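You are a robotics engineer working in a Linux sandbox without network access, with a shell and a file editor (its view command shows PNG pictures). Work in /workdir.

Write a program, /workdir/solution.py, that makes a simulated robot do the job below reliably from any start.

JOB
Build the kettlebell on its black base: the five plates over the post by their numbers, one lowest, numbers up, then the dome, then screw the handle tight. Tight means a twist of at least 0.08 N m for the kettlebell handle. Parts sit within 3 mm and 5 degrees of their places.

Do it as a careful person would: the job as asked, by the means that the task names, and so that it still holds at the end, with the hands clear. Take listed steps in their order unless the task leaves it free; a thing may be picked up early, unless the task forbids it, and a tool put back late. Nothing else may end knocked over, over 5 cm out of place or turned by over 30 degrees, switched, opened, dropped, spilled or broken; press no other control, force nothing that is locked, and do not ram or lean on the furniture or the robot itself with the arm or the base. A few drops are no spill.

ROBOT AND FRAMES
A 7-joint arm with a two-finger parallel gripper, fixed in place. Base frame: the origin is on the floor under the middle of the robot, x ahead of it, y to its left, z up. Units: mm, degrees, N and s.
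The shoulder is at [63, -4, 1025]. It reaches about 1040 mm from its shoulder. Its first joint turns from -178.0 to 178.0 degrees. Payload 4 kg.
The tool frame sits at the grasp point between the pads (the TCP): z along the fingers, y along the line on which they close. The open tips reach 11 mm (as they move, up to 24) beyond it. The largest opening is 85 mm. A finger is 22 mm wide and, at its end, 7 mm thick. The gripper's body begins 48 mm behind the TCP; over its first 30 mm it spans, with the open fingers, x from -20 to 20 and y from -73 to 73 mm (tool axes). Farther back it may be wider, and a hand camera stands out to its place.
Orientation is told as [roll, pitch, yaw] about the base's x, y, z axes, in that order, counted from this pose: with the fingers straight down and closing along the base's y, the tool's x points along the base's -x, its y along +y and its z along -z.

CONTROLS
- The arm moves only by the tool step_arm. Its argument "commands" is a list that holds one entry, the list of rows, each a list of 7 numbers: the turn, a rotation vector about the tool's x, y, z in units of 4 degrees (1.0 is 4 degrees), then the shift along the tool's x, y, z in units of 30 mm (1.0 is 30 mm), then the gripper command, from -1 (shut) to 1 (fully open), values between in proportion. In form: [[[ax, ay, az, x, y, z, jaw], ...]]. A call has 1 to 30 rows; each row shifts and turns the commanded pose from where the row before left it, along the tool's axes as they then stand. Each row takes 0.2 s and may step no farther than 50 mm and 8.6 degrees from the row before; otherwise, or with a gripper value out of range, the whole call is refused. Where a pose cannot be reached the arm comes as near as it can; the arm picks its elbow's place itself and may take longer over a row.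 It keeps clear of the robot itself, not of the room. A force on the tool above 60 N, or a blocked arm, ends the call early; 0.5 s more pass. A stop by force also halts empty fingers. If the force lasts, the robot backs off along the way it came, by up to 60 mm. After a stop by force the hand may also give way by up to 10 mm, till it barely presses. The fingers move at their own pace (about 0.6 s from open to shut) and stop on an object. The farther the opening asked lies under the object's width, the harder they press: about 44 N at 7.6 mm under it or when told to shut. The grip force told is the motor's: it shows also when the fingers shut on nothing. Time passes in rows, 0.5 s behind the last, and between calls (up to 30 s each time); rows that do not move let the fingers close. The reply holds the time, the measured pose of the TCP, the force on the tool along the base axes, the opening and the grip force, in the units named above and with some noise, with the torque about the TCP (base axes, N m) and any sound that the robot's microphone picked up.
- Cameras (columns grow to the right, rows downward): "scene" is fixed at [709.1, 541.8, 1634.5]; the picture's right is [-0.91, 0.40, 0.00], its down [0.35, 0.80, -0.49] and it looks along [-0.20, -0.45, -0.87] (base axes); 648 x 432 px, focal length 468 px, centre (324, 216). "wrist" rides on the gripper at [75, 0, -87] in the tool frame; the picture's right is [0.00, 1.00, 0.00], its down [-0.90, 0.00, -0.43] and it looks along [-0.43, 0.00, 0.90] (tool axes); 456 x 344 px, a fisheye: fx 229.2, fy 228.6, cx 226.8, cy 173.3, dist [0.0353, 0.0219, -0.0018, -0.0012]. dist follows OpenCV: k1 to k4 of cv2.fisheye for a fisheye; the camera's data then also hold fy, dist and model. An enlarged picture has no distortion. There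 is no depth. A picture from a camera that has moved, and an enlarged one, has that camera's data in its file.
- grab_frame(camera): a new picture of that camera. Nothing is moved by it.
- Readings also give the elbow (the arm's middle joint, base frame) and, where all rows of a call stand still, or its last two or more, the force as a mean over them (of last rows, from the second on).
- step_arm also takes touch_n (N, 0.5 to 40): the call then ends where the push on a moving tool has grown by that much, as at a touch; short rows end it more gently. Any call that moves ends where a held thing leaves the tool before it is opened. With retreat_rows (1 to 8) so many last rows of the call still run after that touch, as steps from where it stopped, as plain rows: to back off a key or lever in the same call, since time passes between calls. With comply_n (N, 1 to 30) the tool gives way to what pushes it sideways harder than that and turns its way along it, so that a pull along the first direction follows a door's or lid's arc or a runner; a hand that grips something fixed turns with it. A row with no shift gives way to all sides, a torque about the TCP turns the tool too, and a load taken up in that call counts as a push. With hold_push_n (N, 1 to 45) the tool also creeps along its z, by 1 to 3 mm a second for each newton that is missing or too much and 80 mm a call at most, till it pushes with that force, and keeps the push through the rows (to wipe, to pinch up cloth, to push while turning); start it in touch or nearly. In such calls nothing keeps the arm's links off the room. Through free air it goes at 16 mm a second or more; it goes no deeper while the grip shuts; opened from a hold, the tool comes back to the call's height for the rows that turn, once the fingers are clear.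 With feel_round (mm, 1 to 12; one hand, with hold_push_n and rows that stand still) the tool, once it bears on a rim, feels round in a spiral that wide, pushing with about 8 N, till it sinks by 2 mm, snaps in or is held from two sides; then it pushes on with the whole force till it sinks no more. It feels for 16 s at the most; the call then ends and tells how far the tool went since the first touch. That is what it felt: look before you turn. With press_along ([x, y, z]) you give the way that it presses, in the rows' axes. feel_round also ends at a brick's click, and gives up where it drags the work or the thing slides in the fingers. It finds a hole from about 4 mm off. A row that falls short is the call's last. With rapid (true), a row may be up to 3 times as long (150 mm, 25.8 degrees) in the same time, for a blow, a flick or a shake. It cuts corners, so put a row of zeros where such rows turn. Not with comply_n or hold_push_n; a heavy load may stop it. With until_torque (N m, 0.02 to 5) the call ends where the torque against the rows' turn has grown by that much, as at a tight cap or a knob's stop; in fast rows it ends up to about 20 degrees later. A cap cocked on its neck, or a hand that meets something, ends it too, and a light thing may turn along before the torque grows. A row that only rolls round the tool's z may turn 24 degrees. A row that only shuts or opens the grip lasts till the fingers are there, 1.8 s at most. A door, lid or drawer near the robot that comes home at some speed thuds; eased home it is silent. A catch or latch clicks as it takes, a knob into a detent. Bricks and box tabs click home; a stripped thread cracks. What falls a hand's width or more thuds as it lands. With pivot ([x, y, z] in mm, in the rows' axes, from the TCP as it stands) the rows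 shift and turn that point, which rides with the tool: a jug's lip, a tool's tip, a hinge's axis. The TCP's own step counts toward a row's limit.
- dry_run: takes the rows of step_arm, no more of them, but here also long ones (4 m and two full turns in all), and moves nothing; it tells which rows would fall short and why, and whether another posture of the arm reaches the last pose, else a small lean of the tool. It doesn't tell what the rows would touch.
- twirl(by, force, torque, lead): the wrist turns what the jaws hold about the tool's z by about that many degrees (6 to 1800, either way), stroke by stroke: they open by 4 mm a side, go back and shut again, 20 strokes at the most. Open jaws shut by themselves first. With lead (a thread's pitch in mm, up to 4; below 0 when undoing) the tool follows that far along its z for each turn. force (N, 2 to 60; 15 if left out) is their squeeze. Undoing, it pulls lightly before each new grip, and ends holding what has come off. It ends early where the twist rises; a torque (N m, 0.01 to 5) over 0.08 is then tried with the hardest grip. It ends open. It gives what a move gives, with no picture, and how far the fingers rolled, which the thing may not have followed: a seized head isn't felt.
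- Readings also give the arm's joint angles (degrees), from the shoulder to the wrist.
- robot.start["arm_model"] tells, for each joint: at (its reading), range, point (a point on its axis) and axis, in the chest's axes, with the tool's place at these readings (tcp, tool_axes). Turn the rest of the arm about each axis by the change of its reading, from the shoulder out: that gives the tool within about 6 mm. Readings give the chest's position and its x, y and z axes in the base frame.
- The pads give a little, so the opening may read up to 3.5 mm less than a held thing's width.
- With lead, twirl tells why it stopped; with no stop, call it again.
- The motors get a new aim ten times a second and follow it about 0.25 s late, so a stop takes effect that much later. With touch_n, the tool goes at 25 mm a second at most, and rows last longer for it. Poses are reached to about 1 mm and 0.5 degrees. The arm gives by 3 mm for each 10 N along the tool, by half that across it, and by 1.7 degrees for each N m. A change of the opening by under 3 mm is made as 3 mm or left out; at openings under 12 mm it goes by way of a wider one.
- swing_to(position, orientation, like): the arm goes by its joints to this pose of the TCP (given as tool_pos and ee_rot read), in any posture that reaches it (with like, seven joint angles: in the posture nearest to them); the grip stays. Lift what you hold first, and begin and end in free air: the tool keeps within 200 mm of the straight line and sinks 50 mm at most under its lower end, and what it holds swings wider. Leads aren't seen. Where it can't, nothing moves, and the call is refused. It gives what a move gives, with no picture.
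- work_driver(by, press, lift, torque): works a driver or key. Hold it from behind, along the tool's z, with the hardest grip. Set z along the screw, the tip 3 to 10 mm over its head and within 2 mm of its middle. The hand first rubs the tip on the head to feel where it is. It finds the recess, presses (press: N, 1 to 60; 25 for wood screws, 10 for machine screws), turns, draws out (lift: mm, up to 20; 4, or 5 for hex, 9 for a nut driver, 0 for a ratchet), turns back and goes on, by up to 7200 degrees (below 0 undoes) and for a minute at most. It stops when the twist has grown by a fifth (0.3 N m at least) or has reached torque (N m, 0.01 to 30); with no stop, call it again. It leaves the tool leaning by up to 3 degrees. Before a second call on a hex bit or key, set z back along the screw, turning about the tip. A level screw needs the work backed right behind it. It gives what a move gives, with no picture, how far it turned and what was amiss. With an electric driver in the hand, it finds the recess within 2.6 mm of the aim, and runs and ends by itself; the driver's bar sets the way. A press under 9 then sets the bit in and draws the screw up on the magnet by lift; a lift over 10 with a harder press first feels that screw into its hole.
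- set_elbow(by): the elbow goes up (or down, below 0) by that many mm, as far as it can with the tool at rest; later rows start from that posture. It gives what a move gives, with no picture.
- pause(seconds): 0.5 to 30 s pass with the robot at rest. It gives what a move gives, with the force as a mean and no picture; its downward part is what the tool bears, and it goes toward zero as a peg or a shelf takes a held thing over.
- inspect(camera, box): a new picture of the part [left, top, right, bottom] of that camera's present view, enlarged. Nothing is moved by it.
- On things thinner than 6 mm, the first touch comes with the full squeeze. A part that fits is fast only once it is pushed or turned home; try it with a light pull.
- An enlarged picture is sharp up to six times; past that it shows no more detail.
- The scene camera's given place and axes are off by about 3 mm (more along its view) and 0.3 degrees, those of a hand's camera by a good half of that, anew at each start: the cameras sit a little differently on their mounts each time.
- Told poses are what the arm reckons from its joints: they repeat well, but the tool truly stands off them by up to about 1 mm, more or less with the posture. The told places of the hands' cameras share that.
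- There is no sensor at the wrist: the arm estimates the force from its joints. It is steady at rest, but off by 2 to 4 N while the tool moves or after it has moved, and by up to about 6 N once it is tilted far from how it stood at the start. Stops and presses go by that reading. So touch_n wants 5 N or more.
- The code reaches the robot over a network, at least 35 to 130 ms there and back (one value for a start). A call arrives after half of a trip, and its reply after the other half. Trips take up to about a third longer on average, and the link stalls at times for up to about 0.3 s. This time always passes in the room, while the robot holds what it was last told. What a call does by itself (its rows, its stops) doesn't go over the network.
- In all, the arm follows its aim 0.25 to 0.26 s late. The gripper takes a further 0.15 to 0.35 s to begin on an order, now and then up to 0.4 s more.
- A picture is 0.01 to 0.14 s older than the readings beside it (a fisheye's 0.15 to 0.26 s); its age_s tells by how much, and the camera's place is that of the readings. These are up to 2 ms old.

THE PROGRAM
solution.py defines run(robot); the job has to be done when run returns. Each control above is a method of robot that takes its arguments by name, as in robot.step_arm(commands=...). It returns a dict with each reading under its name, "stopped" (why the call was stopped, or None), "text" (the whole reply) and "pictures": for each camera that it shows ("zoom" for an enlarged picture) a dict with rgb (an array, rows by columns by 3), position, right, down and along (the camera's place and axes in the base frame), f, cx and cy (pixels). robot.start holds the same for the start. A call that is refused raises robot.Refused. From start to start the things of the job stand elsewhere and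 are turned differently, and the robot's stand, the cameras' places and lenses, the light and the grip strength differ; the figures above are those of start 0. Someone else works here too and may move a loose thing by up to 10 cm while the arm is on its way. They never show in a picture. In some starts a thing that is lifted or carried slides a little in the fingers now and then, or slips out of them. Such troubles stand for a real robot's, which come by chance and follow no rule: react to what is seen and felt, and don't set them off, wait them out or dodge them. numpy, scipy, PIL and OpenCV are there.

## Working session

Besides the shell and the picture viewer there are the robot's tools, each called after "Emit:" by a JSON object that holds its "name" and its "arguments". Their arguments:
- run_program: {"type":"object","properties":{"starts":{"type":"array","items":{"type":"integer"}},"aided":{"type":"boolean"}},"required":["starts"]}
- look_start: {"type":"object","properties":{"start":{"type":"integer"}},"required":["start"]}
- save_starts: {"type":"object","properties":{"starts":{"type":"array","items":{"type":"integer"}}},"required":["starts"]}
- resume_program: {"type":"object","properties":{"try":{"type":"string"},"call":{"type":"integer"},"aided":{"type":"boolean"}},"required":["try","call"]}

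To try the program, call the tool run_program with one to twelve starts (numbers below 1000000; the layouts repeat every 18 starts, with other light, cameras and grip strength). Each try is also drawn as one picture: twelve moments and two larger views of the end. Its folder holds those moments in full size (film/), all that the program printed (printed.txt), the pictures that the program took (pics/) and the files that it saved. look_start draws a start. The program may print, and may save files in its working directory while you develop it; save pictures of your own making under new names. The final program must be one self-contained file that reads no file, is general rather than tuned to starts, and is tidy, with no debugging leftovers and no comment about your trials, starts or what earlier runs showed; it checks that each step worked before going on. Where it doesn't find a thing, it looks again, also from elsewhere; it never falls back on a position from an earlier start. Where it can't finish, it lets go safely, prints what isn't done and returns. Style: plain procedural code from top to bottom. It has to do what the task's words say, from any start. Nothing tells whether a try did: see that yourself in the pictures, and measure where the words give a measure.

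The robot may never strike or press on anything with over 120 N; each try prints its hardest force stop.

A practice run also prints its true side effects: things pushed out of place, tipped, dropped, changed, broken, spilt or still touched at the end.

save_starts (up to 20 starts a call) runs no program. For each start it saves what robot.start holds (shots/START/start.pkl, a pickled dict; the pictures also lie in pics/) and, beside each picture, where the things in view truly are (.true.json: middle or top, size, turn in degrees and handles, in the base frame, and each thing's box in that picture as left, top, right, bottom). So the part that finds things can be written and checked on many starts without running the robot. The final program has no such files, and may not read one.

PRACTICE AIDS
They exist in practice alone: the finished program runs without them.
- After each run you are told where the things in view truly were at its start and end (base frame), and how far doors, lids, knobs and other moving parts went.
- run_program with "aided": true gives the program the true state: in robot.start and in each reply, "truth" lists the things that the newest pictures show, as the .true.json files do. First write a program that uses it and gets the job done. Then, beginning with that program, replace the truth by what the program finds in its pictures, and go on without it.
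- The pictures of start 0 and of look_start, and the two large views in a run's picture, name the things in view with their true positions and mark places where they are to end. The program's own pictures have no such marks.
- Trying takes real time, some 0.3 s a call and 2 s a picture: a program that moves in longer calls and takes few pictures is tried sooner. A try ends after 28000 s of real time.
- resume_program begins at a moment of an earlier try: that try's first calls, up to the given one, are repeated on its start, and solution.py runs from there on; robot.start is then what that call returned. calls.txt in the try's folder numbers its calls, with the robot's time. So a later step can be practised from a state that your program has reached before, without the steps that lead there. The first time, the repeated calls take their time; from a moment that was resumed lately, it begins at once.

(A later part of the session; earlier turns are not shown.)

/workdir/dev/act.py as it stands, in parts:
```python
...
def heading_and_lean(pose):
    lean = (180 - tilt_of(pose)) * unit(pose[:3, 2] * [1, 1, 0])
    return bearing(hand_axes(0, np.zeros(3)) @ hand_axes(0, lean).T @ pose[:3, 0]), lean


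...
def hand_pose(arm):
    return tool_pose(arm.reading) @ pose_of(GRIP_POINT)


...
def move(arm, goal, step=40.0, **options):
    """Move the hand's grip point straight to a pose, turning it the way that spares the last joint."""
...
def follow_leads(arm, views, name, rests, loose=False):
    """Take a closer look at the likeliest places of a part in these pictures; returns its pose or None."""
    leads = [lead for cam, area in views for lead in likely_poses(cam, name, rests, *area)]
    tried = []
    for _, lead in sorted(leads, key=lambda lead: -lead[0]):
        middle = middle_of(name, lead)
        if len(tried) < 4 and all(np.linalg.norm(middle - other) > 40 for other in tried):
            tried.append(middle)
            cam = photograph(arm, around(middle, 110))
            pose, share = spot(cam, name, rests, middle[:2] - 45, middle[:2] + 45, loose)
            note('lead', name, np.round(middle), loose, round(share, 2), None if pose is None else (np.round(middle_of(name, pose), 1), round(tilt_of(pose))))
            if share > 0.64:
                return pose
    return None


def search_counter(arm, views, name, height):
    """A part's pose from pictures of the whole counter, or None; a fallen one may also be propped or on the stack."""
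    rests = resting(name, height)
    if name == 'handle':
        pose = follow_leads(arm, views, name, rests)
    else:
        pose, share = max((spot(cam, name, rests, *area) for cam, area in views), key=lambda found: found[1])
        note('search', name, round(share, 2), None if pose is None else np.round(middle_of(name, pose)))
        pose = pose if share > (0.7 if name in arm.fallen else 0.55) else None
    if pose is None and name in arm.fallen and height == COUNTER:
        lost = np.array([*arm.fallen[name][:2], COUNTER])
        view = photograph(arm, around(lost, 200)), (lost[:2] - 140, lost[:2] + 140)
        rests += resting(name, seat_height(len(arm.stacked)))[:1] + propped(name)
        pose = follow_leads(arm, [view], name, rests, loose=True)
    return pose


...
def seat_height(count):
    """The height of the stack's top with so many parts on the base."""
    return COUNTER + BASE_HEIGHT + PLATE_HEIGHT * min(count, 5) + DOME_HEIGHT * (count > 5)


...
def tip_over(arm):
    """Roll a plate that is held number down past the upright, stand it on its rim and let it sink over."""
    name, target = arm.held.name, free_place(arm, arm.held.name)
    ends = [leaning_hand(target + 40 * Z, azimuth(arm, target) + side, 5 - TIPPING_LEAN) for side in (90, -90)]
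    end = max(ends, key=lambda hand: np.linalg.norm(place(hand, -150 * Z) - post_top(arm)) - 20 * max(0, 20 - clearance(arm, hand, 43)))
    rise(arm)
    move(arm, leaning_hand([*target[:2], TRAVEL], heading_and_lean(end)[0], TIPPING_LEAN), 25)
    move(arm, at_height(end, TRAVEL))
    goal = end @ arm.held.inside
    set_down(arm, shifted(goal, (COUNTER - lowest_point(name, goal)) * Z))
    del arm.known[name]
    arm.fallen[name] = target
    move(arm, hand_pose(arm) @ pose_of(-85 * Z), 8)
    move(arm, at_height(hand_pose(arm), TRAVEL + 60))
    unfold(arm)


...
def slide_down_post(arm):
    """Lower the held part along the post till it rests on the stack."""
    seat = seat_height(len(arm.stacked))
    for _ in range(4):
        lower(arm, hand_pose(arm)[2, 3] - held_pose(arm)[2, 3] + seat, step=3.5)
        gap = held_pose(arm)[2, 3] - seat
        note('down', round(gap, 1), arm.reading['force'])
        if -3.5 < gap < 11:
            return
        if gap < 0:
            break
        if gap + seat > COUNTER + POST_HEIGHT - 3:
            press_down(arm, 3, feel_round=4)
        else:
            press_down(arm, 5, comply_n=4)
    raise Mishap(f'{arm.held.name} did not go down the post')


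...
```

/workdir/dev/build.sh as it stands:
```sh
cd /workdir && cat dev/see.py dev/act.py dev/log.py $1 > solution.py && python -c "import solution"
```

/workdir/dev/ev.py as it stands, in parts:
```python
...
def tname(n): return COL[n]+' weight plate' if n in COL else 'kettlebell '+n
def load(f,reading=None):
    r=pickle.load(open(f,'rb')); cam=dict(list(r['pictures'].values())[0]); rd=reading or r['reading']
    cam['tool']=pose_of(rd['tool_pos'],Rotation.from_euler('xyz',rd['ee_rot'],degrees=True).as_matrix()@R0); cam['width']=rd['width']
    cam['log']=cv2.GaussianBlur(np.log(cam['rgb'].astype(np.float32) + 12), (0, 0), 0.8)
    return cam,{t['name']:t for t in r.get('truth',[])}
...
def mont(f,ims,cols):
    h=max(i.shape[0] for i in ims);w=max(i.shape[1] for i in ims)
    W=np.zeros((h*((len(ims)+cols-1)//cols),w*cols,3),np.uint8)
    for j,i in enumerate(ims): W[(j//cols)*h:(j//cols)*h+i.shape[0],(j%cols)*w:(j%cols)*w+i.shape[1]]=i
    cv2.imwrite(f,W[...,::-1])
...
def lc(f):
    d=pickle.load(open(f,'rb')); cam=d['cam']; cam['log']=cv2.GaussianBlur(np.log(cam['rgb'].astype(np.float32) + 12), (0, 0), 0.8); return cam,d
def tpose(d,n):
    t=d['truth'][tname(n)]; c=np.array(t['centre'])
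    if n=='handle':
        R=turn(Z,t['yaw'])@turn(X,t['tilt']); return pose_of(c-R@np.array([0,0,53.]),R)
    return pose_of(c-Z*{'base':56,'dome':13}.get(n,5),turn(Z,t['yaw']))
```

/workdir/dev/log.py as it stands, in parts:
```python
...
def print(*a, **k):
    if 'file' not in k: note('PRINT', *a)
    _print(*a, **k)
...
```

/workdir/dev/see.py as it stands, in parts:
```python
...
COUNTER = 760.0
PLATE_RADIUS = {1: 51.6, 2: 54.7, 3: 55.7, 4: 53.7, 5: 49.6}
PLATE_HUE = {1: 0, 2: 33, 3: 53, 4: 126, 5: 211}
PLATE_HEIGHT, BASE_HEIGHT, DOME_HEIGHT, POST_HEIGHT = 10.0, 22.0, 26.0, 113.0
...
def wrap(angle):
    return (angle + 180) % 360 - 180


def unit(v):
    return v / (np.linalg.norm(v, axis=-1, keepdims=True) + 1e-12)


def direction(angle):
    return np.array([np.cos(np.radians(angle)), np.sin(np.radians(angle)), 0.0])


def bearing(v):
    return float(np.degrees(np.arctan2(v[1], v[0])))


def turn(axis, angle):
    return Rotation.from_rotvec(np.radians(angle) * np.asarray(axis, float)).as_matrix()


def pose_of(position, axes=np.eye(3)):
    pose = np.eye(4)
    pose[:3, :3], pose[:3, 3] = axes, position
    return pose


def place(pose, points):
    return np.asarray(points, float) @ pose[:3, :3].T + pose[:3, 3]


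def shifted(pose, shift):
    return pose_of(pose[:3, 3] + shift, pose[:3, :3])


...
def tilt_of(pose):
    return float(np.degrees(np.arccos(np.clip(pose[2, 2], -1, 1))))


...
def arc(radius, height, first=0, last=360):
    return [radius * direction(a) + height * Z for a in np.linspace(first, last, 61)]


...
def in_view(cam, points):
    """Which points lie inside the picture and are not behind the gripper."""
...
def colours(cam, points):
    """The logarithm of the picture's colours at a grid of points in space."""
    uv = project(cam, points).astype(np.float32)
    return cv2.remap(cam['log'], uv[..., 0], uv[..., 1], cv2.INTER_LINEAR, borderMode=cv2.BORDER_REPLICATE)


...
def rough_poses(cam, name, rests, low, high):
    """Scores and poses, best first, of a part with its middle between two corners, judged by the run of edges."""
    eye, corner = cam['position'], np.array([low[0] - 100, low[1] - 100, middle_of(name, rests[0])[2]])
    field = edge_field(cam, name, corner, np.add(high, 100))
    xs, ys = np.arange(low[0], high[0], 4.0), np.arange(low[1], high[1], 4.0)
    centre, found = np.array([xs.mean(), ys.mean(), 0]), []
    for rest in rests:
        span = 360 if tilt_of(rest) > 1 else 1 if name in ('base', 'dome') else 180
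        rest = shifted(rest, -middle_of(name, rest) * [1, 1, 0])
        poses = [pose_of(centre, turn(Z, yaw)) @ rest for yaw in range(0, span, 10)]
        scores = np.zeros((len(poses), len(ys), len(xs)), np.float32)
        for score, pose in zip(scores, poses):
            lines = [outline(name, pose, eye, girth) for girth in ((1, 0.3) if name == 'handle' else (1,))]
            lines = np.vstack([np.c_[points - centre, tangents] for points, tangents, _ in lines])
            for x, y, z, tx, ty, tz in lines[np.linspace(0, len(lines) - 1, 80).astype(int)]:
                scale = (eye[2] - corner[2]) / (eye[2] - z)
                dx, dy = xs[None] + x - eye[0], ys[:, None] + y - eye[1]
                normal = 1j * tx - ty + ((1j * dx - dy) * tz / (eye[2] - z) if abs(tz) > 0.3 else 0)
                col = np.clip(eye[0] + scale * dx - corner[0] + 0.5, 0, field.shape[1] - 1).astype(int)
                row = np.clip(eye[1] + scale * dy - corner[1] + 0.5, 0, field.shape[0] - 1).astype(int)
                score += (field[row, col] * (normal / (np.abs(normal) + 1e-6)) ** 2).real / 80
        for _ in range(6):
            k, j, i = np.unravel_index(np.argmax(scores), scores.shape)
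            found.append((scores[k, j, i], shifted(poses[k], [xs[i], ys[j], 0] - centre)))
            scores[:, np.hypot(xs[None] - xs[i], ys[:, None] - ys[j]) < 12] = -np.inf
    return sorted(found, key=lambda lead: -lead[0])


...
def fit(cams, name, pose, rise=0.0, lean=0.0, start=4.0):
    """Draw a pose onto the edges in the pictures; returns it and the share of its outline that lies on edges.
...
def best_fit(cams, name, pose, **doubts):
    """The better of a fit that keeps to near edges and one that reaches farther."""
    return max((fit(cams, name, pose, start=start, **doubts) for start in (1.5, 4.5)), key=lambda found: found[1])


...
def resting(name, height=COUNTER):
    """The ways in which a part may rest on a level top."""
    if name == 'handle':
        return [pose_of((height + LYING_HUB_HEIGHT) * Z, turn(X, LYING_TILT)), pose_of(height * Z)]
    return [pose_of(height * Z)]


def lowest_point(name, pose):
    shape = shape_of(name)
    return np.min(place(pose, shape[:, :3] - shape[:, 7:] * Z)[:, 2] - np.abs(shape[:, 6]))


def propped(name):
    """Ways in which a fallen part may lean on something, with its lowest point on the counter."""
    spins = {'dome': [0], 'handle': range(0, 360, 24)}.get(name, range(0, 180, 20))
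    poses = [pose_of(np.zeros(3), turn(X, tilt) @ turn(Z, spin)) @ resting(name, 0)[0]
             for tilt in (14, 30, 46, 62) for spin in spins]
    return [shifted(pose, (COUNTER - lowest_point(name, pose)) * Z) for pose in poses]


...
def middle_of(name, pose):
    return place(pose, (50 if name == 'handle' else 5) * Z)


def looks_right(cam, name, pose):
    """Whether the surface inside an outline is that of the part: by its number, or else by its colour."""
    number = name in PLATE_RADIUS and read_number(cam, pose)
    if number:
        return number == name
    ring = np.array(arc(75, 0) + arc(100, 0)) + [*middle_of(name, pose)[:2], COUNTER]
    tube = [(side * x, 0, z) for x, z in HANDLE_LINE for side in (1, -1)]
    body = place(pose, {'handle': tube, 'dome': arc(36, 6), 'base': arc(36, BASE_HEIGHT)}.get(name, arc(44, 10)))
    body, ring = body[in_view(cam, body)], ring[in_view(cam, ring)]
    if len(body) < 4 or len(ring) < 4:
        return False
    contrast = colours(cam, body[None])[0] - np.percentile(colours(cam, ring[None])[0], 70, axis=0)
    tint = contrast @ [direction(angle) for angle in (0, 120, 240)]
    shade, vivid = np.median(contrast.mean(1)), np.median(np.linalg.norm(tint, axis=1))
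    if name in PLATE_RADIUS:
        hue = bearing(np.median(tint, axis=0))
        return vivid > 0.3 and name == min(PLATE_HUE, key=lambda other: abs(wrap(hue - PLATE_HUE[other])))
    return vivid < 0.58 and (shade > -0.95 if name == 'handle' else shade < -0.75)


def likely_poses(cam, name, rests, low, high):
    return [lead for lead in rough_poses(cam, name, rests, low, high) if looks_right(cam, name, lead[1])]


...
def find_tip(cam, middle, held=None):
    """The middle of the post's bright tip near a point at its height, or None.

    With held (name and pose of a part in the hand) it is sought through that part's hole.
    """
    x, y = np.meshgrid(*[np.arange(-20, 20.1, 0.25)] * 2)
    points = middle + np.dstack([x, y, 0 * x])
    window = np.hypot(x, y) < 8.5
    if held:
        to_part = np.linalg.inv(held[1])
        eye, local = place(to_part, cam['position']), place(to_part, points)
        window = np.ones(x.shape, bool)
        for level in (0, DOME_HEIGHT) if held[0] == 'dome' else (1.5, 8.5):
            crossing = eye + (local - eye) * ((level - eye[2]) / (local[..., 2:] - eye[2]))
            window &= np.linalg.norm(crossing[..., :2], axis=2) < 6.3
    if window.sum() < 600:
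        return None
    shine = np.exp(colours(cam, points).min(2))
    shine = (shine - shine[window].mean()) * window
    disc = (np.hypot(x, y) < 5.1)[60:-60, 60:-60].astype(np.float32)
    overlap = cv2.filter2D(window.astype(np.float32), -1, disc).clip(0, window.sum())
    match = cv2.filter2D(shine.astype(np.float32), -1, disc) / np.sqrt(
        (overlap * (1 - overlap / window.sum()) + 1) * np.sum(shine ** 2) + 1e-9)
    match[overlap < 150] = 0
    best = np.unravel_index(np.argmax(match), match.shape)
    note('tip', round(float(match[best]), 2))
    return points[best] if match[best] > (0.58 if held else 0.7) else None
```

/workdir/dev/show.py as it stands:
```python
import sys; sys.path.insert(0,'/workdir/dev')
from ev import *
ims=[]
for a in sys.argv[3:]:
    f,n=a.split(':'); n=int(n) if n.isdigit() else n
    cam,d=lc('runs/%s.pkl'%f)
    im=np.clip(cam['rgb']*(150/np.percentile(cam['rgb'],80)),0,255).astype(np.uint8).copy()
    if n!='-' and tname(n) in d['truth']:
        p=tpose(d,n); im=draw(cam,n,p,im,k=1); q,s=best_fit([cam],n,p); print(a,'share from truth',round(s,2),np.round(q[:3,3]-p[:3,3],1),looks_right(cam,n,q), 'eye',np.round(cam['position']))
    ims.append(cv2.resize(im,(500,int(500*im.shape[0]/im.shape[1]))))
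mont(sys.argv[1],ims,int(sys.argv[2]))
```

```bash
cd /workdir && grep -n "tip 0\.[0-5]" runs/017*/notes.txt runs/016*/notes.txt | head -30; python - <<'E'
import pickle
d=pickle.load(open('shots/0/start.pkl','rb'))
print(d['arm_model'])
E
```

```text
runs/017_start77/notes.txt:89:353.1 #40 tip 0.45
runs/017_start77/notes.txt:91:355.5 #41 tip 0.43
runs/017_start77/notes.txt:94:365.2 #44 tip 0.51
runs/017_start77/notes.txt:96:366.4 #45 tip 0.49
runs/016_start69/notes.txt:88:275.2 #40 tip 0.32
{'at': [40.43, 13.37, 1.4, 78.6, -0.36, 87.99, 140.94], 'range': [[-175.0, 175.0], [-126.0, 126.0], [-175.0, 175.0], [2.0, 145.0], [-175.0, 175.0], [-117.0, 117.0], [-175.0, 175.0]], 'point': [[60.0, 0.0, -128.4], [63.5, -4.1, 0.0], [104.6, 22.6, 204.7], [137.7, 59.1, 409.3], [295.4, 195.3, 402.1], [377.5, 262.1, 398.5], [377.4, 262.4, 231.1]], 'axis': [[0.0, 0.0, 1.0], [-0.6485, 0.7612, 0.0], [-0.176, -0.1499, -0.9729], [-0.6302, 0.7764, -0.0057], [-0.7761, -0.6297, 0.0343], [-0.63, 0.7766, 0.0007], [-0.0001, -0.001, 1.0]], 'slides': [False, False, False, False, False, False, False], 'tcp': [377.4, 262.6, 89.0], 'tool_axes': [[-1.0, 0.0002, -0.0001], [0.0002, 1.0, 0.001], [0.0001, 0.001, -1.0]]}
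```

```bash
cd /workdir && sed -n 80,100p runs/017_start77/notes.txt; cat > /tmp/t1.py <<'E'
import sys; sys.path.insert(0,'/workdir/dev')
from ev import *
ims=[]
for r,n in [('017_start77',40),('017_start77',41),('017_start77',44),('017_start77',45),('016_start69',40),('017_start77',33)]:
    cam,d=lc('runs/%s/c%03d.pkl'%(r,n))
    if not d['held']: continue
    h=d['held']; pose=cam['tool']@pose_of(d['grip'])@h['inside']
    x,y=np.meshgrid(*[np.arange(-20,20.1,0.1)]*2)
    mid=np.array([*d['known']['base'][:2,3],873.])
    f=np.exp(colours(cam,mid+np.dstack([x,y,0*x])))
    t=d['truth'].get('kettlebell base'); print(r,n,h['name'],np.round(pose[:3,3],1),mid.round(1),t and t['centre'],np.round(cam['position']))
    ims.append(np.clip(f*(230/np.percentile(f,98)),0,255).astype(np.uint8))
mont('/tmp/o.png',ims,3)
E
python /tmp/t1.py
```

```text
318.3 #35 search 2 0.0 None
318.3 #37 lead 2 [592. 108. 810.] True 0.79 (array([582.7, 104. , 836.6]), 66)
335.5 #38 look 2 25 0.8 (array([579.7, 102.6, 841.5]), 66)
335.5 #38 choice 2 2 stack 133 8.1
340.5 #39 free 2 0.86 [579.7 102.7 842.5] 66.7
340.5 #39 close 2 0.86 [579.7 102.7 842.5]
345.7 #39 touch 2 1.1
347.1 #39 grip 2 34.0 34.0 [-0.2  0.6  0.4]
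353.1 #40 held 2 0.97 [-0.2  0.   0.3] [-0.1 -0.  -0. ]
353.1 #40 tip 0.45
355.5 #41 held 2 0.97 [0.  0.1 0.2] [ 0.2 -0.1 -0.1]
355.5 #41 tip 0.43
359.6 #43 search 1 0.71 [587.  87. 787.]
365.2 #44 held 2 0.98 [-0.2 -0.1 -0.6] [0.1 0.5 0.1]
365.2 #44 tip 0.51
366.4 #45 held 2 0.97 [0.1 0.5 0.4] [-0.1  0.   0.2]
366.4 #45 tip 0.49
366.4 #45 PRINT stack plate 2: the post is not under the hole
379.0 #45 set down 2 -0.1
394.8 #46 look 2 25 0.93 (array([539.7, 384.8, 765.7]), 2)
394.8 #46 choice 2 9 stack 58 7.6
017_start77 40 2 [585.   86.9 886.7] [585.1  86.6 873. ] [584.0, 87.0, 816.0] [ 607.   88. 1025.]
017_start77 41 2 [585.   86.1 887.1] [585.1  86.6 873. ] [584.0, 87.0, 816.0] [ 608.   88. 1026.]
017_start77 44 2 [587.2  87.3 887. ] [587.1  87.2 873. ] [584.0, 87.0, 816.0] [ 609.   89. 1026.]
017_start77 45 2 [586.7  87.3 886.9] [587.1  87.2 873. ] [584.0, 87.0, 816.0] [ 610.   90. 1025.]
```

View /tmp/o.png

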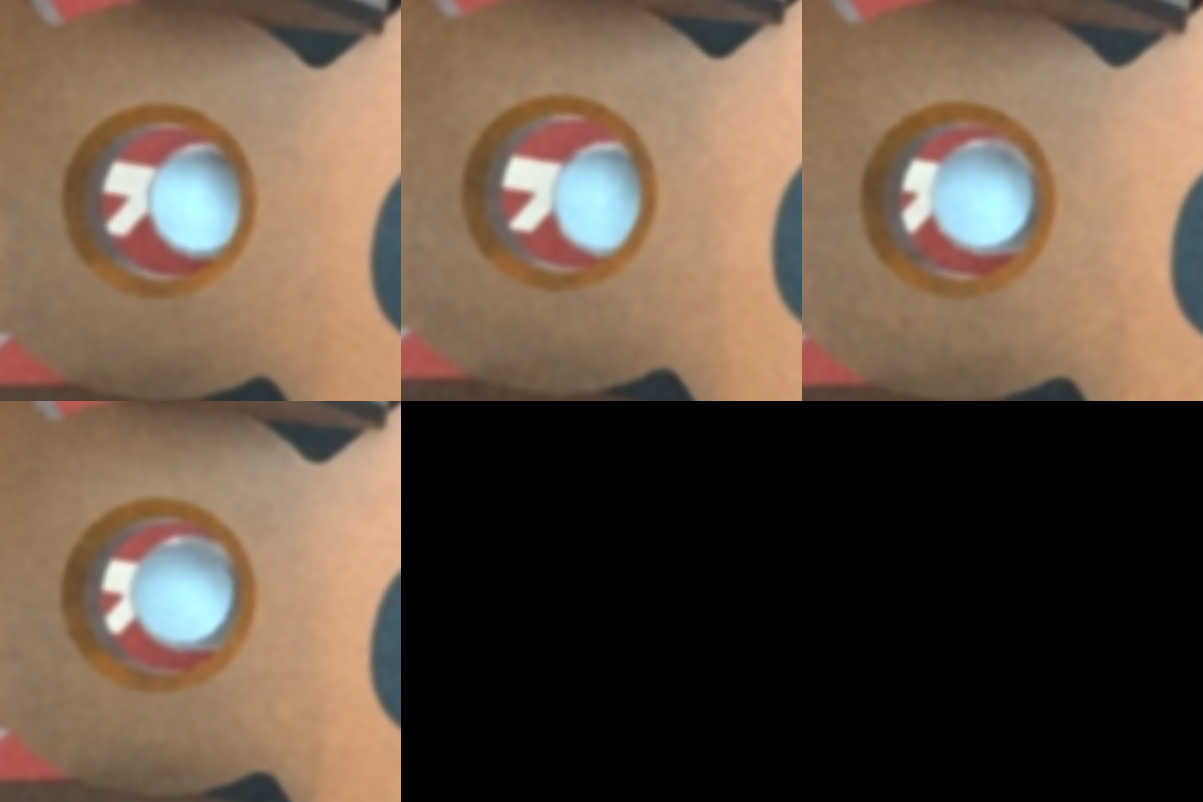

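```bash
cd /workdir && cat > /tmp/t2.py <<'E'
import sys,glob; sys.path.insert(0,'/workdir/dev')
from ev import *
from multiprocessing import Pool
def tipm(cam, middle, held, pc):
    x, y = np.meshgrid(*[np.arange(-20, 20.1, 0.25)] * 2)
    points = middle + np.dstack([x, y, 0 * x])
    to_part = np.linalg.inv(held[1])
    eye, local = place(to_part, cam['position']), place(to_part, points)
    window = np.ones(x.shape, bool)
    for level in (0, DOME_HEIGHT) if held[0] == 'dome' else (1.5, 8.5):
        crossing = eye + (local - eye) * ((level - eye[2]) / (local[..., 2:] - eye[2]))
        window &= np.linalg.norm(crossing[..., :2], axis=2) < 6.3
    shine = np.exp(colours(cam, points).min(2))
    shine=np.minimum(shine,np.percentile(shine[window],pc))
    shine = (shine - shine[window].mean()) * window
    disc = (np.hypot(x, y) < 5.1)[60:-60, 60:-60].astype(np.float32)
    overlap = cv2.filter2D(window.astype(np.float32), -1, disc).clip(0, window.sum())
    match = cv2.filter2D(shine.astype(np.float32), -1, disc) / np.sqrt((overlap * (1 - overlap / window.sum()) + 1) * np.sum(shine ** 2) + 1e-9)
    match[overlap < 150] = 0
    best = np.unravel_index(np.argmax(match), match.shape)
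    return [match[best],*(points[best]-middle)[:2]]
def f(fn):
    d=pickle.load(open(fn,'rb'))
    if d['who']!='see_held' or d['held']['name']=='handle': return
    cam,d=lc(fn); h=d['held']; pose=cam['tool']@pose_of(d['grip'])@h['inside']
    pose,s=best_fit([cam],h['name'],pose,rise=4,lean=4)
    if s<0.5: return
    mid=np.array([*d['known']['base'][:2,3],873.])
    return fn,h['name'],[tipm(cam,mid,(h['name'],pose),pc) for pc in (100,75,60)]
if __name__=='__main__':
    R=[r for r in Pool(8).map(f,sorted(glob.glob('runs/01[67]*/c*.pkl'))) if r]
    A=np.array([r[2] for r in R]); print(len(R))
    for k in range(3): print(np.percentile(A[:,k,0],[0,3,10,50]).round(2), np.percentile(np.hypot(A[:,k,1],A[:,k,2]),[50,90,97]).round(2))
    for r in R:
        a=np.array(r[2])
        if a[:,0].min()<0.66 or np.ptp(a[:,1:],axis=0).max()>0.8: print(r[0][5:],r[1],a.round(2).tolist())
E
nproc; python /tmp/t2.py
```

```text
2
100
[0.43 0.51 0.78 0.89] [0.56 1.07 2.52]
[0.56 0.63 0.81 0.89] [0.56 1.03 1.44]
[0.58 0.64 0.8  0.9 ] [0.56 1.03 1.44]
017_start77/c040.pkl 2 [[0.45, -2.75, 0.0], [0.56, -1.0, 0.0], [0.58, -0.75, 0.0]]
017_start77/c041.pkl 2 [[0.43, -2.5, -0.25], [0.57, -0.75, -0.25], [0.59, -0.5, -0.25]]
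017_start77/c044.pkl 2 [[0.51, -3.75, -0.25], [0.62, -2.75, -0.25], [0.64, -2.5, -0.25]]
017_start77/c045.pkl 2 [[0.49, -3.25, -0.75], [0.63, -2.5, -0.75], [0.64, -2.25, -0.75]]
```

```bash
cd /workdir && python - <<'E'
import re
s=open('dev/see.py').read()
s=s.replace("""    shine = np.exp(colours(cam, points).min(2))
    shine = (shine - shine[window].mean()) * window
""","""    shine = np.exp(colours(cam, points).min(2))
    shine = np.minimum(shine, np.percentile(shine[window], 60 if held else 90))
    shine = (shine - shine[window].mean()) * window
""")
s=s.replace("(0.58 if held else 0.7)","(0.53 if held else 0.7)")
s=s.replace("""    shade, vivid = np.median(contrast.mean(1)), np.median(np.linalg.norm(tint, axis=1))
    if name in PLATE_RADIUS:
        hue = bearing(np.median(tint, axis=0))
        return vivid > 0.3 and name == min(PLATE_HUE, key=lambda other: abs(wrap(hue - PLATE_HUE[other])))
    return vivid < 0.58 and (shade > -0.95 if name == 'handle' else shade < -0.75)
""","""    shade, vivid = np.median(contrast.mean(1)), np.linalg.norm(tint, axis=1)
    if name in PLATE_RADIUS:
        hue = bearing(np.median(tint, axis=0))
        nearest = min(PLATE_HUE, key=lambda other: abs(wrap(hue - PLATE_HUE[other])))
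        return name == nearest and np.percentile(vivid, 25) > 0.3
    return np.median(vivid) < 0.58 and (shade > -0.95 if name == 'handle' else shade < -0.75)
""")
s=s.replace('''def propped(name):
    """Ways in which a fallen part may lean on something, with its lowest point on the counter."""
    spins = {'dome': [0], 'handle': range(0, 360, 24)}.get(name, range(0, 180, 20))
    poses = [pose_of(np.zeros(3), turn(X, tilt) @ turn(Z, spin)) @ resting(name, 0)[0]
             for tilt in (14, 30, 46, 62) for spin in spins]
    return [shifted(pose, (COUNTER - lowest_point(name, pose)) * Z) for pose in poses]
''','''def propped(name, tilts, height=COUNTER):
    """Ways in which a fallen part may lean on something, with its lowest point at a height."""
    spins = {'dome': [0], 'handle': range(0, 360, 24)}.get(name, range(0, 180, 20))
    poses = [pose_of(np.zeros(3), turn(X, tilt) @ turn(Z, spin)) @ resting(name, 0)[0]
             for tilt, spin in product(tilts, spins)]
    return [shifted(pose, (height - lowest_point(name, pose)) * Z) for pose in poses]
''')
open('dev/see.py','w').write(s)
E
grep -n "DROP\|FAILED" runs/017*/notes.txt | cut -c1-170; ls runs/017_start72 | head -3
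```

```text
runs/017_start72/notes.txt:24: 54.7 #11 DROP 1 d 20 ([-109.0, -29.0, 5.0], 'tilt', 180, 'yaw', -82.0)
runs/017_start72/notes.txt:59:234.5 #45 FAILED stack plate 1
runs/017_start73/notes.txt:22: 51.2 #9 DROP 1 d 52 ([-62.0, -31.0, 20.0], 'tilt', 18, 'yaw', -83.0)
runs/017_start73/notes.txt:54:154.8 #25 DROP 2 d 73 ([-64.0, 46.0, 25.0], 'tilt', 23, 'yaw', -81.0)
runs/017_start73/notes.txt:117:371.0 #57 DROP 4 d 36 ([-32.0, 122.0, 5.0], 'tilt', 0, 'yaw', 133.0)
runs/017_start73/notes.txt:139:432.1 #65 DROP 5 d 55 ([-66.0, -4.0, 46.0], 'tilt', 61, 'yaw', -79.0)
runs/017_start73/notes.txt:165:561.9 #90 FAILED stack plate 5
runs/017_start75/notes.txt:22: 54.8 #9 DROP 1 d 46 ([-73.0, -38.0, 18.0], 'tilt', 15, 'yaw', 89.0)
runs/017_start75/notes.txt:53:179.5 #23 DROP 2 d 35 ([-81.0, 81.0, 5.0], 'tilt', 0, 'yaw', -87.0)
runs/017_start75/notes.txt:83:270.7 #37 DROP 3 d 76 ([-44.0, -91.0, 27.0], 'tilt', 24, 'yaw', -78.0)
runs/017_start75/notes.txt:109:344.8 #48 DROP 4 d 47 ([-21.0, 105.0, 5.0], 'tilt', 0, 'yaw', -86.0)
runs/017_start75/notes.txt:131:408.8 #56 DROP 5 d 84 ([-118.0, -7.0, 5.0], 'tilt', 0, 'yaw', 84.0)
runs/017_start75/notes.txt:154:478.2 #66 DROP dome d 9 ([4.0, -23.0, 110.0], 'tilt', 60, 'yaw', -58.0)
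runs/017_start75/notes.txt:232:663.0 #167 FAILED put on the dome
runs/017_start77/notes.txt:24: 56.7 #11 DROP 1 d 22 ([-108.0, -12.0, 5.0], 'tilt', 180, 'yaw', -92.0)
runs/017_start77/notes.txt:78:308.8 #33 DROP 2 d 22 ([-6.0, 16.0, 82.0], 'tilt', 67, 'yaw', -83.0)
runs/017_start77/notes.txt:121:447.2 #52 DROP 3 d 73 ([-36.0, -88.0, 28.0], 'tilt', 26, 'yaw', -80.0)
runs/017_start77/notes.txt:144:530.9 #62 DROP 4 d 6 ([6.0, 2.0, 110.0], 'tilt', 59, 'yaw', -99.0)
runs/017_start77/notes.txt:187:764.2 #100 FAILED stack plate 4
runs/017_start79/notes.txt:22: 50.8 #9 DROP 1 d 84 ([-71.0, -43.0, 18.0], 'tilt', 14, 'yaw', 100.0)
runs/017_start79/notes.txt:45:121.8 #19 DROP 2 d 59 ([-66.0, 55.0, 24.0], 'tilt', 21, 'yaw', -85.0)
runs/017_start79/notes.txt:68:196.9 #29 DROP 3 d 79 ([-51.0, -78.0, 29.0], 'tilt', 25, 'yaw', -76.0)
runs/017_start79/notes.txt:96:285.0 #44 DROP 4 d 49 ([-20.0, 84.0, 35.0], 'tilt', 35, 'yaw', 100.0)
runs/017_start79/notes.txt:119:360.8 #54 DROP 5 d 32 ([-98.0, 4.0, 31.0], 'tilt', 33, 'yaw', 97.0)
runs/017_start79/notes.txt:151:464.6 #70 DROP dome d 4 ([3.0, -19.0, 110.0], 'tilt', 60, 'yaw', -57.0)
runs/017_start79/notes.txt:219:610.0 #161 FAILED put on the dome
runs/017_start89/notes.txt:22: 54.0 #9 DROP 1 d 47 ([-76.0, -23.0, 18.0], 'tilt', 15, 'yaw', -74.0)
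runs/017_start89/notes.txt:45:122.2 #19 DROP 2 d 7 ([-86.0, 1.0, 23.0], 'tilt', 20, 'yaw', 135.0)
runs/017_start89/notes.txt:68:190.8 #29 DROP 3 d 42 ([-61.0, -88.0, 26.0], 'tilt', 23, 'yaw', -65.0)
runs/017_start89/notes.txt:91:277.1 #39 DROP 4 d 53 ([18.0, 84.0, 35.0], 'tilt', 35, 'yaw', -75.0)
runs/017_start89/notes.txt:114:343.3 #49 DROP 5 d 67 ([-63.0, 24.0, 45.0], 'tilt', 61, 'yaw', -97.0)
runs/017_start89/notes.txt:144:442.8 #61 DROP dome d 48 ([20.0, -182.0, 13.0], 'tilt', 180, 'yaw', 104.0)
runs/017_start89/notes.txt:183:524.4 #75 FAILED put on the dome
c001.pkl
c002.pkl
c003.pkl
```

```bash
cd /workdir && sed -n 144,187p runs/017_start77/notes.txt | cut -c1-150; sed -n 154,170p runs/017_start75/notes.txt | cut -c1-150
```

```text
530.9 #62 DROP 4 d 6 ([6.0, 2.0, 110.0], 'tilt', 59, 'yaw', -99.0)
530.9 #62 PRINT stack plate 4: dropped
538.3 #64 search 4 0.59 [698.  92. 766.]
538.3 #66 lead 4 [699.  92. 765.] True 0.75 (array([698.4,  92.1, 765.8]), 1)
555.1 #67 look 4 25 0.87 (array([697.7,  91.6, 765.3]), 2)
555.1 #67 choice 4 14 shift 27 8.6
558.9 #68 free 4 0.89 [697.6  91.6 764.7] 0.9
558.9 #68 close 4 0.89 [697.5  91.7 764.9]
565.2 #68 touch 4 1.0
566.6 #68 grip 4 16.3 16.2 [-0.5  0.5  1.5]
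579.4 #68 set down 4 -0.0
586.2 #69 look 4 25 0.89 (array([ 522.6, -175.5,  764.7]), 1)
586.2 #69 choice 4 13 tip 64 7.4
590.0 #70 free 4 0.86 [ 521.7 -175.9  764.9] 0.8
590.0 #70 close 4 0.86 [ 521.6 -175.9  765.5]
598.0 #70 touch 4 -1.3
599.9 #70 grip 4 34.0 34.0 [-0.5 -0.1 -0.5]
619.7 #70 set down 4 1.2
634.2 #72 search 4 0.37 [ 808. -219.  765.]
634.2 #74 lead 4 [ 525. -195.  802.] True 0.74 (array([ 524.3, -192.9,  811.4]), 46)
653.4 #75 look 4 25 0.0 None
653.4 #76 look 4 120 0.0 None
653.4 #76 PRINT stack plate 4: 4 is no longer where it was
662.3 #78 search 4 0.38 [ 810. -219.  765.]
662.3 #80 lead 4 [ 525. -195.  802.] True 0.73 (array([ 524.7, -192.8,  811. ]), 45)
680.4 #81 look 4 25 0.0 None
680.4 #82 look 4 120 0.0 None
680.4 #82 PRINT stack plate 4: 4 is no longer where it was
687.7 #84 search 4 0.38 [ 809. -219.  765.]
687.7 #86 lead 4 [ 525. -195.  802.] True 0.74 (array([ 524.9, -192.9,  810.8]), 45)
706.4 #87 look 4 25 0.0 None
706.4 #88 look 4 120 0.0 None
706.4 #88 PRINT stack plate 4: 4 is no longer where it was
716.4 #90 search 4 0.39 [ 811. -220.  765.]
716.4 #92 lead 4 [ 525. -195.  802.] True 0.73 (array([ 524.6, -192.7,  811.3]), 46)
734.7 #93 look 4 25 0.0 None
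734.7 #94 look 4 120 0.0 None
734.7 #94 PRINT stack plate 4: 4 is no longer where it was
743.4 #96 search 4 0.37 [ 811. -220.  765.]
743.4 #98 lead 4 [ 525. -195.  802.] True 0.72 (array([ 524.9, -192.7,  810.9]), 46)
761.1 #99 look 4 25 0.0 None
761.1 #100 look 4 120 0.0 None
761.1 #100 PRINT stack plate 4: 4 is no longer where it was
764.2 #100 FAILED stack plate 4
478.2 #66 DROP dome d 9 ([4.0, -23.0, 110.0], 'tilt', 60, 'yaw', -58.0)
478.2 #66 PRINT put on the dome: dropped
486.3 #68 search dome 0.3 [715. 107. 765.]
486.3 #70 lead dome [741. 217. 796.] True 0.44 (array([745.7, 217.9, 792.9]), 52)
486.3 #71 lead dome [641.  97. 837.] True 0.41 (array([665.5, 112.8, 805.7]), 43)
486.3 #72 lead dome [681. 109. 775.] True 0.44 (array([633.7,  93.5, 848.4]), 5)
494.6 #74 search dome 0.34 [728. 147. 765.]
494.6 #76 lead dome [685. 141. 786.] True 0.46 (array([683.5, 127.6, 787.4]), 30)
494.6 #77 lead dome [657.  93. 837.] True 0.46 (array([687. , 131.4, 783.4]), 33)
494.6 #78 lead dome [721. 145. 765.] True 0.5 (array([746.5, 144.8, 793.5]), 47)
505.8 #80 search dome 0.29 [703.  85. 765.]
505.8 #82 lead dome [733. 229. 796.] True 0.43 (array([781.3, 230.2, 825.4]), 4)
505.8 #83 lead dome [605.  97. 802.] True 0.35 (array([632.8,  87.1, 807.8]), 61)
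505.8 #84 lead dome [709.  57. 802.] True 0.8 (array([688.9,  67.7, 824.8]), 60)
516.7 #85 look dome 25 0.41 (array([662.4,  67.7, 811.4]), 59)
516.7 #86 look dome 120 0.44 (array([626.8, 117.7, 766.1]), 10)
516.7 #86 PRINT put on the dome: dome is no longer where it was
```

```bash
cd /workdir && python - <<'E'
s=open('dev/act.py').read()
s=s.replace("""    tried = []
    for _, lead in sorted(leads, key=lambda lead: -lead[0]):
        middle = middle_of(name, lead)
        if len(tried) < 4 and all(np.linalg.norm(middle - other) > 40 for other in tried):
""","""    tried, best = [], (None, 0.64)
    for _, lead in sorted(leads, key=lambda lead: -lead[0]):
        middle = middle_of(name, lead)
        if best[1] < 0.78 and len(tried) < 4 and all(np.linalg.norm(middle - other) > 40 for other in tried):
""")
s=s.replace("""            if share > 0.64:
                return pose
    return None
""","""            if share > best[1]:
                best = pose, share
    return best[0]
""")
s=s.replace("""        rests += resting(name, seat_height(len(arm.stacked)))[:1] + propped(name)
""","""        seat = seat_height(len(arm.stacked))
        rests += propped(name, (14, 30, 46, 62)) + resting(name, seat)[:1] + propped(name, (50, 66), seat)
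""")
s=s.replace("""    move(arm, hand_pose(arm) @ pose_of(-85 * Z), 8)
""","""    move(arm, shifted(hand_pose(arm), 100 * direction(heading_and_lean(end)[0]) - 12 * Z), 8)
""")
open('dev/act.py','w').write(s)
E
sh dev/build.sh; cat > /tmp/t3.py <<'E'
import sys; sys.path.insert(0,'/workdir/dev')
from ev import *
import time
for r,ns,name,k in [('017_start75',(69,75,81),'dome',5),('017_start79',(73,79,85),'dome',5),('017_start77',(36,),2,1)]:
  for n in ns:
    cam,d=lc('runs/%s/c%03d.pkl'%(r,n)); t=d['truth'].get(tname(name)); 
    seat=COUNTER+22+10*k
    rests=resting(name)+propped(name,(14,30,46,62))+resting(name,seat)[:1]+propped(name,(50,66),seat)
    c=d['known']['base'][:2,3]; t0=time.time()
    L=likely_poses(cam,name,rests,c-140,c+140)
    print(r,n,d['who'],t and (t['centre'],t['tilt'],t['yaw']),'base',c.round(),round(time.time()-t0,1))
    for sc,p in L[:4]:
        q,s=fit([cam],name,p,rise=8,lean=8); print('  ',round(sc,2),middle_of(name,p).round(),round(tilt_of(p)),'->',round(s,2),middle_of(name,q).round(),round(tilt_of(q)))
E
python /tmp/t3.py; python dev/show.py /tmp/o.png 3 017_start75/c069:- 017_start75/c075:- 017_start75/c084:- 017_start79/c073:- 017_start79/c079:- 017_start79/c085:-
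```

```text
017_start75 69 search_counter ([672.0, 79.0, 870.0], 60, -58.0) base [668. 102.] 1.2
   0.58 [684. 182. 870.] 50 -> 0.61 [686. 209. 875.] 53
   0.51 [632.  94. 870.] 50 -> 0.58 [624.  93. 879.] 53
   0.48 [740. 214. 796.] 46 -> 0.77 [736. 219. 808.] 53
   0.46 [736. 214. 802.] 62 -> 0.65 [735. 231. 810.] 54
017_start75 75 search_counter ([672.0, 79.0, 870.0], 60, -58.0) base [668. 102.] 1.2
   0.54 [672. -10. 870.] 50 -> 0.68 [687.  27. 853.] 49
   0.52 [672.   2. 870.] 50 -> 0.65 [690.  30. 849.] 49
   0.52 [732. -26. 796.] 46 -> 0.67 [706. -49. 828.] 49
   0.46 [804. -26. 876.] 66 -> 0.59 [740. -36. 898.] 64
017_start75 81 search_counter ([672.0, 79.0, 870.0], 60, -58.0) base [668. 102.] 1.2
   0.61 [732. 230. 796.] 46 -> 0.54 [747. 259. 789.] 48
   0.6 [668. 226. 870.] 50 -> 0.57 [671. 215. 872.] 48
   0.58 [668. 238. 870.] 50 -> 0.6 [672. 228. 870.] 48
   0.49 [604. 102. 802.] 62 -> 0.33 [608. 119. 804.] 61
017_start79 73 search_counter ([715.0, 81.0, 870.0], 60, -57.0) base [712. 100.] 1.2
   0.54 [648. 100. 802.] 62 -> 0.38 [662.  99. 790.] 62
   0.51 [652.  88. 802.] 62 -> 0.35 [652. 100. 808.] 62
   0.44 [736. 112. 786.] 30 -> 0.41 [726. 111. 800.] 24
   0.4 [680.  96. 837.] 0 -> 0.29 [675.  96. 842.] 5
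017_start79 79 follow_leads ([715.0, 81.0, 870.0], 60, -57.0) base [712. 100.] 1.2
   0.51 [708. -20. 870.] 50 -> 0.63 [718.   1. 860.] 45
   0.46 [708. -32. 870.] 50 -> 0.58 [719. -25. 859.] 45
   0.46 [708.  -8. 870.] 50 -> 0.64 [713.   3. 864.] 46
   0.43 [708.   4. 870.] 50 -> 0.62 [711.  13. 867.] 45
017_start79 85 search_counter ([715.0, 81.0, 870.0], 60, -57.0) base [712. 100.] 1.2
   0.57 [708. 216. 870.] 50 -> 0.59 [706. 211. 876.] 45
   0.54 [708. 188. 870.] 50 -> 0.71 [706. 188. 875.] 45
   0.49 [708. 236. 870.] 50 -> 0.5 [730. 265. 852.] 45
   0.43 [748.  84. 786.] 30 -> 0.28 [732.  88. 799.] 31
017_start77 36 search_counter ([579.0, 103.0, 842.0], 67, -83.0) base [585.  87.] 10.6
   0.59 [581. 103. 844.] 66 -> 0.71 [580. 103. 842.] 67
   0.58 [581. 103. 844.] 66 -> 0.7 [581. 103. 841.] 67
   0.58 [581. 103. 844.] 66 -> 0.7 [580. 103. 842.] 67
   0.58 [581. 103. 844.] 66 -> 0.67 [580. 103. 842.] 67
```

View /tmp/o.png

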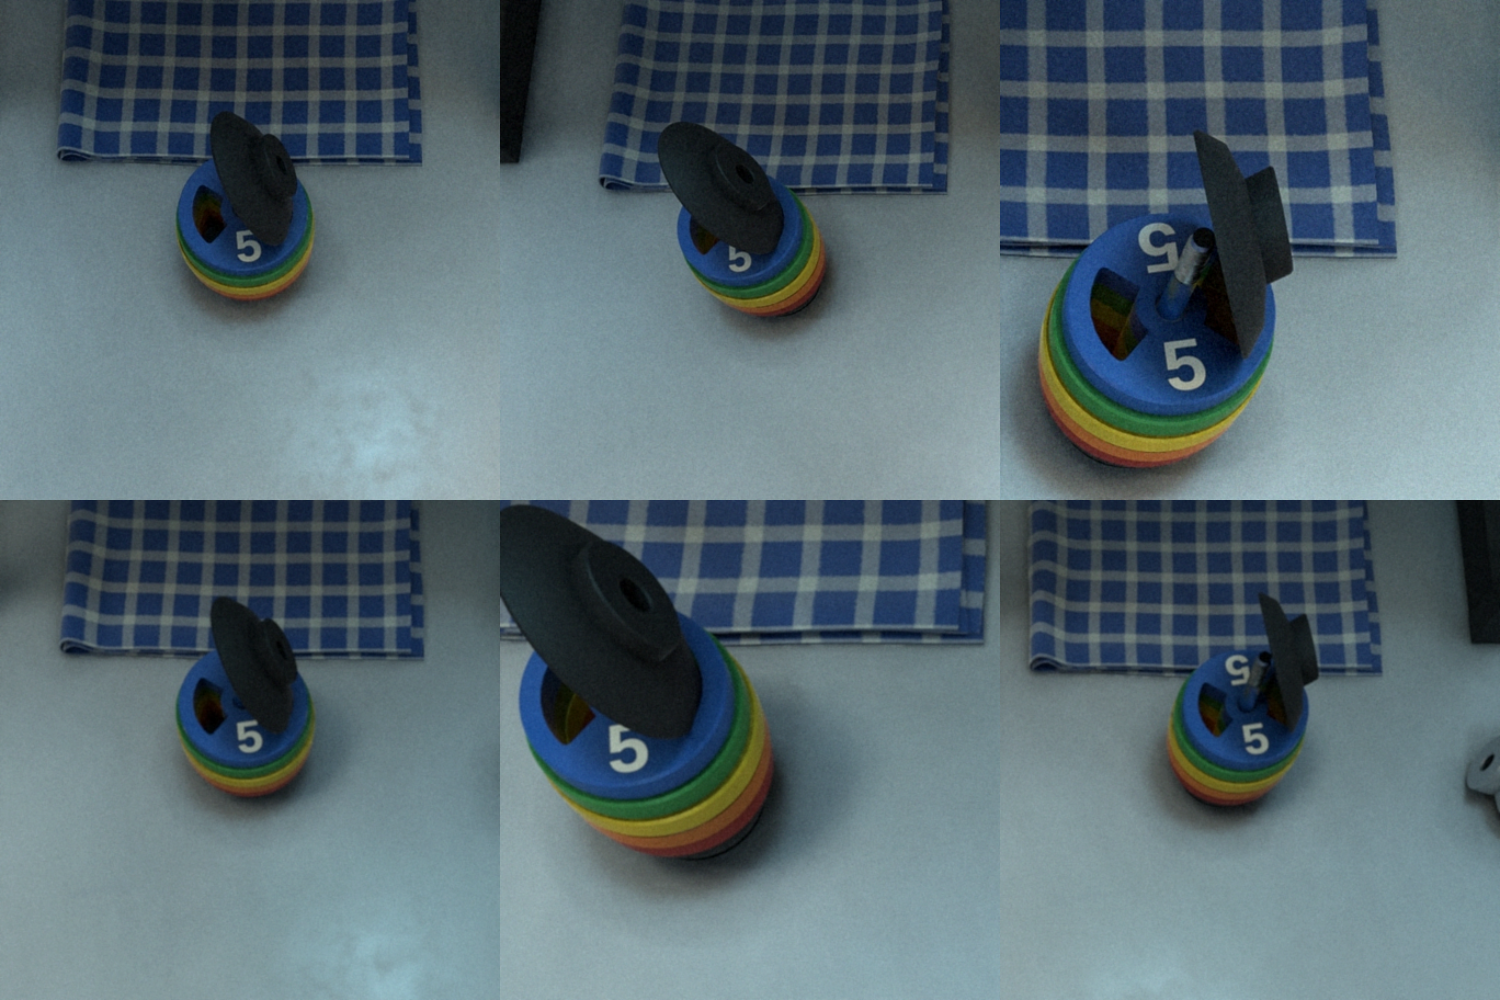

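```bash
cd /workdir && python - <<'E'
s=open('dev/see.py').read()
s=s.replace("""        poses = [pose_of(centre, turn(Z, yaw)) @ rest for yaw in range(0, span, 10)]
""","""        poses = [pose_of(centre, turn(Z, yaw)) @ rest for yaw in range(0, span, 10)]
        poses = [pose for pose in poses if name == 'handle' or unit(eye - pose[:3, 3]) @ pose[:3, 2] > 0.4]
""")
s=s.replace("""        for _ in range(6):
            k, j, i""","""        for _ in range(6 if poses else 0):
            k, j, i""")
s=s.replace("""    return np.median(vivid) < 0.58 and (shade > -0.95 if name == 'handle' else shade < -0.75)
""","""    return np.median(vivid) < 0.58 and (np.median(shade) > -0.95 if name == 'handle' else np.percentile(shade, 70) < -0.75)
""")
s=s.replace("shade, vivid = np.median(contrast.mean(1)), np","shade, vivid = contrast.mean(1), np")
open('dev/see.py','w').write(s)
E
python /tmp/t3.py; cat > /tmp/t4.py <<'E'
import sys,glob; sys.path.insert(0,'/workdir/dev')
from ev import *
out={}
for fn in sorted(glob.glob('runs/01[67]*/c00[12].pkl')):
    cam,d=lc(fn)
    for name in (1,2,3,4,5,'dome','base'):
        if tname(name) not in d['truth']: continue
        pose=tpose(d,name)
        if not in_view(cam,place(pose,arc(55,0))).all(): continue
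        pose,s=best_fit([cam],name,pose)
        ring = np.array(arc(75, 0) + arc(100, 0)) + [*middle_of(name, pose)[:2], COUNTER]
        body = place(pose, {'dome': arc(36, 6), 'base': arc(36, BASE_HEIGHT)}.get(name, arc(44, 10)))
        body, ring = body[in_view(cam, body)], ring[in_view(cam, ring)]
        contrast = colours(cam, body[None])[0] - np.percentile(colours(cam, ring[None])[0], 70, axis=0)
        tint = contrast @ [direction(angle) for angle in (0, 120, 240)]
        out.setdefault(name,[]).append([np.percentile(contrast.mean(1),50),np.percentile(contrast.mean(1),70),np.percentile(np.linalg.norm(tint,axis=1),25),np.median(np.linalg.norm(tint,axis=1))])
for n,v in out.items(): v=np.array(v); print(n,len(v),v.min(0).round(2),v.max(0).round(2))
E
python /tmp/t4.py
```

```text
017_start75 69 search_counter ([672.0, 79.0, 870.0], 60, -58.0) base [668. 102.] 0.8
   0.51 [632.  94. 870.] 50 -> 0.58 [624.  93. 879.] 53
   0.45 [620.  94. 876.] 66 -> 0.54 [621.  93. 882.] 57
   0.4 [644.  98. 837.] 0 -> 0.4 [640.  97. 846.] 11
   0.39 [668. 114. 796.] 46 -> 0.35 [666. 113. 804.] 42
017_start75 75 search_counter ([672.0, 79.0, 870.0], 60, -58.0) base [668. 102.] 0.8
   0.45 [620.  62. 870.] 50 -> 0.48 [609.  53. 883.] 47
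   0.4 [672. 114. 802.] 62 -> 0.48 [666. 113. 805.] 65
   0.39 [656.  86. 876.] 66 -> 0.59 [665.  94. 864.] 67
   0.37 [656.  94. 837.] 0 -> 0.38 [636.  78. 862.] 6
017_start75 81 search_counter ([672.0, 79.0, 870.0], 60, -58.0) base [668. 102.] 0.8
   0.43 [628. 118. 870.] 50 -> 0.41 [627. 121. 866.] 60
   0.37 [664. 106. 837.] 0 -> 0.36 [634. 119. 869.] 3
   0.36 [628. 130. 870.] 50 -> 0.33 [628. 126. 870.] 57
   0.36 [684.  82. 786.] 30 -> 0.4 [679.  84. 793.] 31
017_start79 73 search_counter ([715.0, 81.0, 870.0], 60, -57.0) base [712. 100.] 0.8
   0.5 [664.  92. 870.] 50 -> 0.48 [661.  93. 877.] 63
   0.42 [708. 100. 802.] 62 -> 0.31 [695.  97. 823.] 61
   0.42 [708.  80. 870.] 50 -> 0.44 [695.  78. 887.] 50
   0.4 [680.  96. 837.] 0 -> 0.29 [675.  96. 842.] 5
017_start79 79 follow_leads ([715.0, 81.0, 870.0], 60, -57.0) base [712. 100.] 0.7
   0.33 [768. 128. 802.] 62 -> 0.36 [768. 131. 802.] 61
   0.32 [716. 116. 802.] 62 -> 0.45 [718. 118. 799.] 69
   0.32 [656.  60. 876.] 66 -> 0.49 [653.  60. 876.] 74
   0.31 [700.  92. 837.] 0 -> 0.46 [683.  80. 858.] 4
017_start79 85 search_counter ([715.0, 81.0, 870.0], 60, -57.0) base [712. 100.] 0.8
   0.44 [660. 120. 876.] 66 -> 0.36 [661. 123. 872.] 68
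   0.39 [668. 128. 870.] 50 -> 0.27 [666. 126. 870.] 47
   0.38 [756.  48. 802.] 62 -> 0.34 [757.  47. 799.] 57
   0.38 [668. 116. 870.] 50 -> 0.3 [676. 114. 859.] 55
017_start77 36 search_counter ([579.0, 103.0, 842.0], 67, -83.0) base [585.  87.] 8.5
   0.38 [585. 103. 810.] 62 -> 0.42 [574. 103. 812.] 62
   0.36 [573. 103. 810.] 62 -> 0.35 [571. 103. 807.] 61
   0.36 [573. 103. 810.] 62 -> 0.4 [575. 105. 803.] 63
   0.36 [581. 107. 810.] 62 -> 0.67 [590. 107. 812.] 65
1 28 [-0.59 -0.57  0.56  0.6 ] [-0.45 -0.44  0.72  0.74]
2 15 [-0.48 -0.46  1.    1.06] [-0.44 -0.42  1.08  1.11]
4 18 [-0.75 -0.71  0.53  0.55] [-0.66 -0.63  0.61  0.63]
5 15 [-0.59 -0.56  0.61  0.64] [-0.48 -0.46  0.77  0.79]
base 26 [-1.23 -1.14  0.01  0.03] [-1.06 -1.02  0.12  0.15]
3 14 [-0.39 -0.38  0.85  0.95] [-0.3  -0.28  1.13  1.17]
dome 24 [-1.45 -1.33  0.01  0.02] [-1.33 -1.22  0.1   0.11]
```

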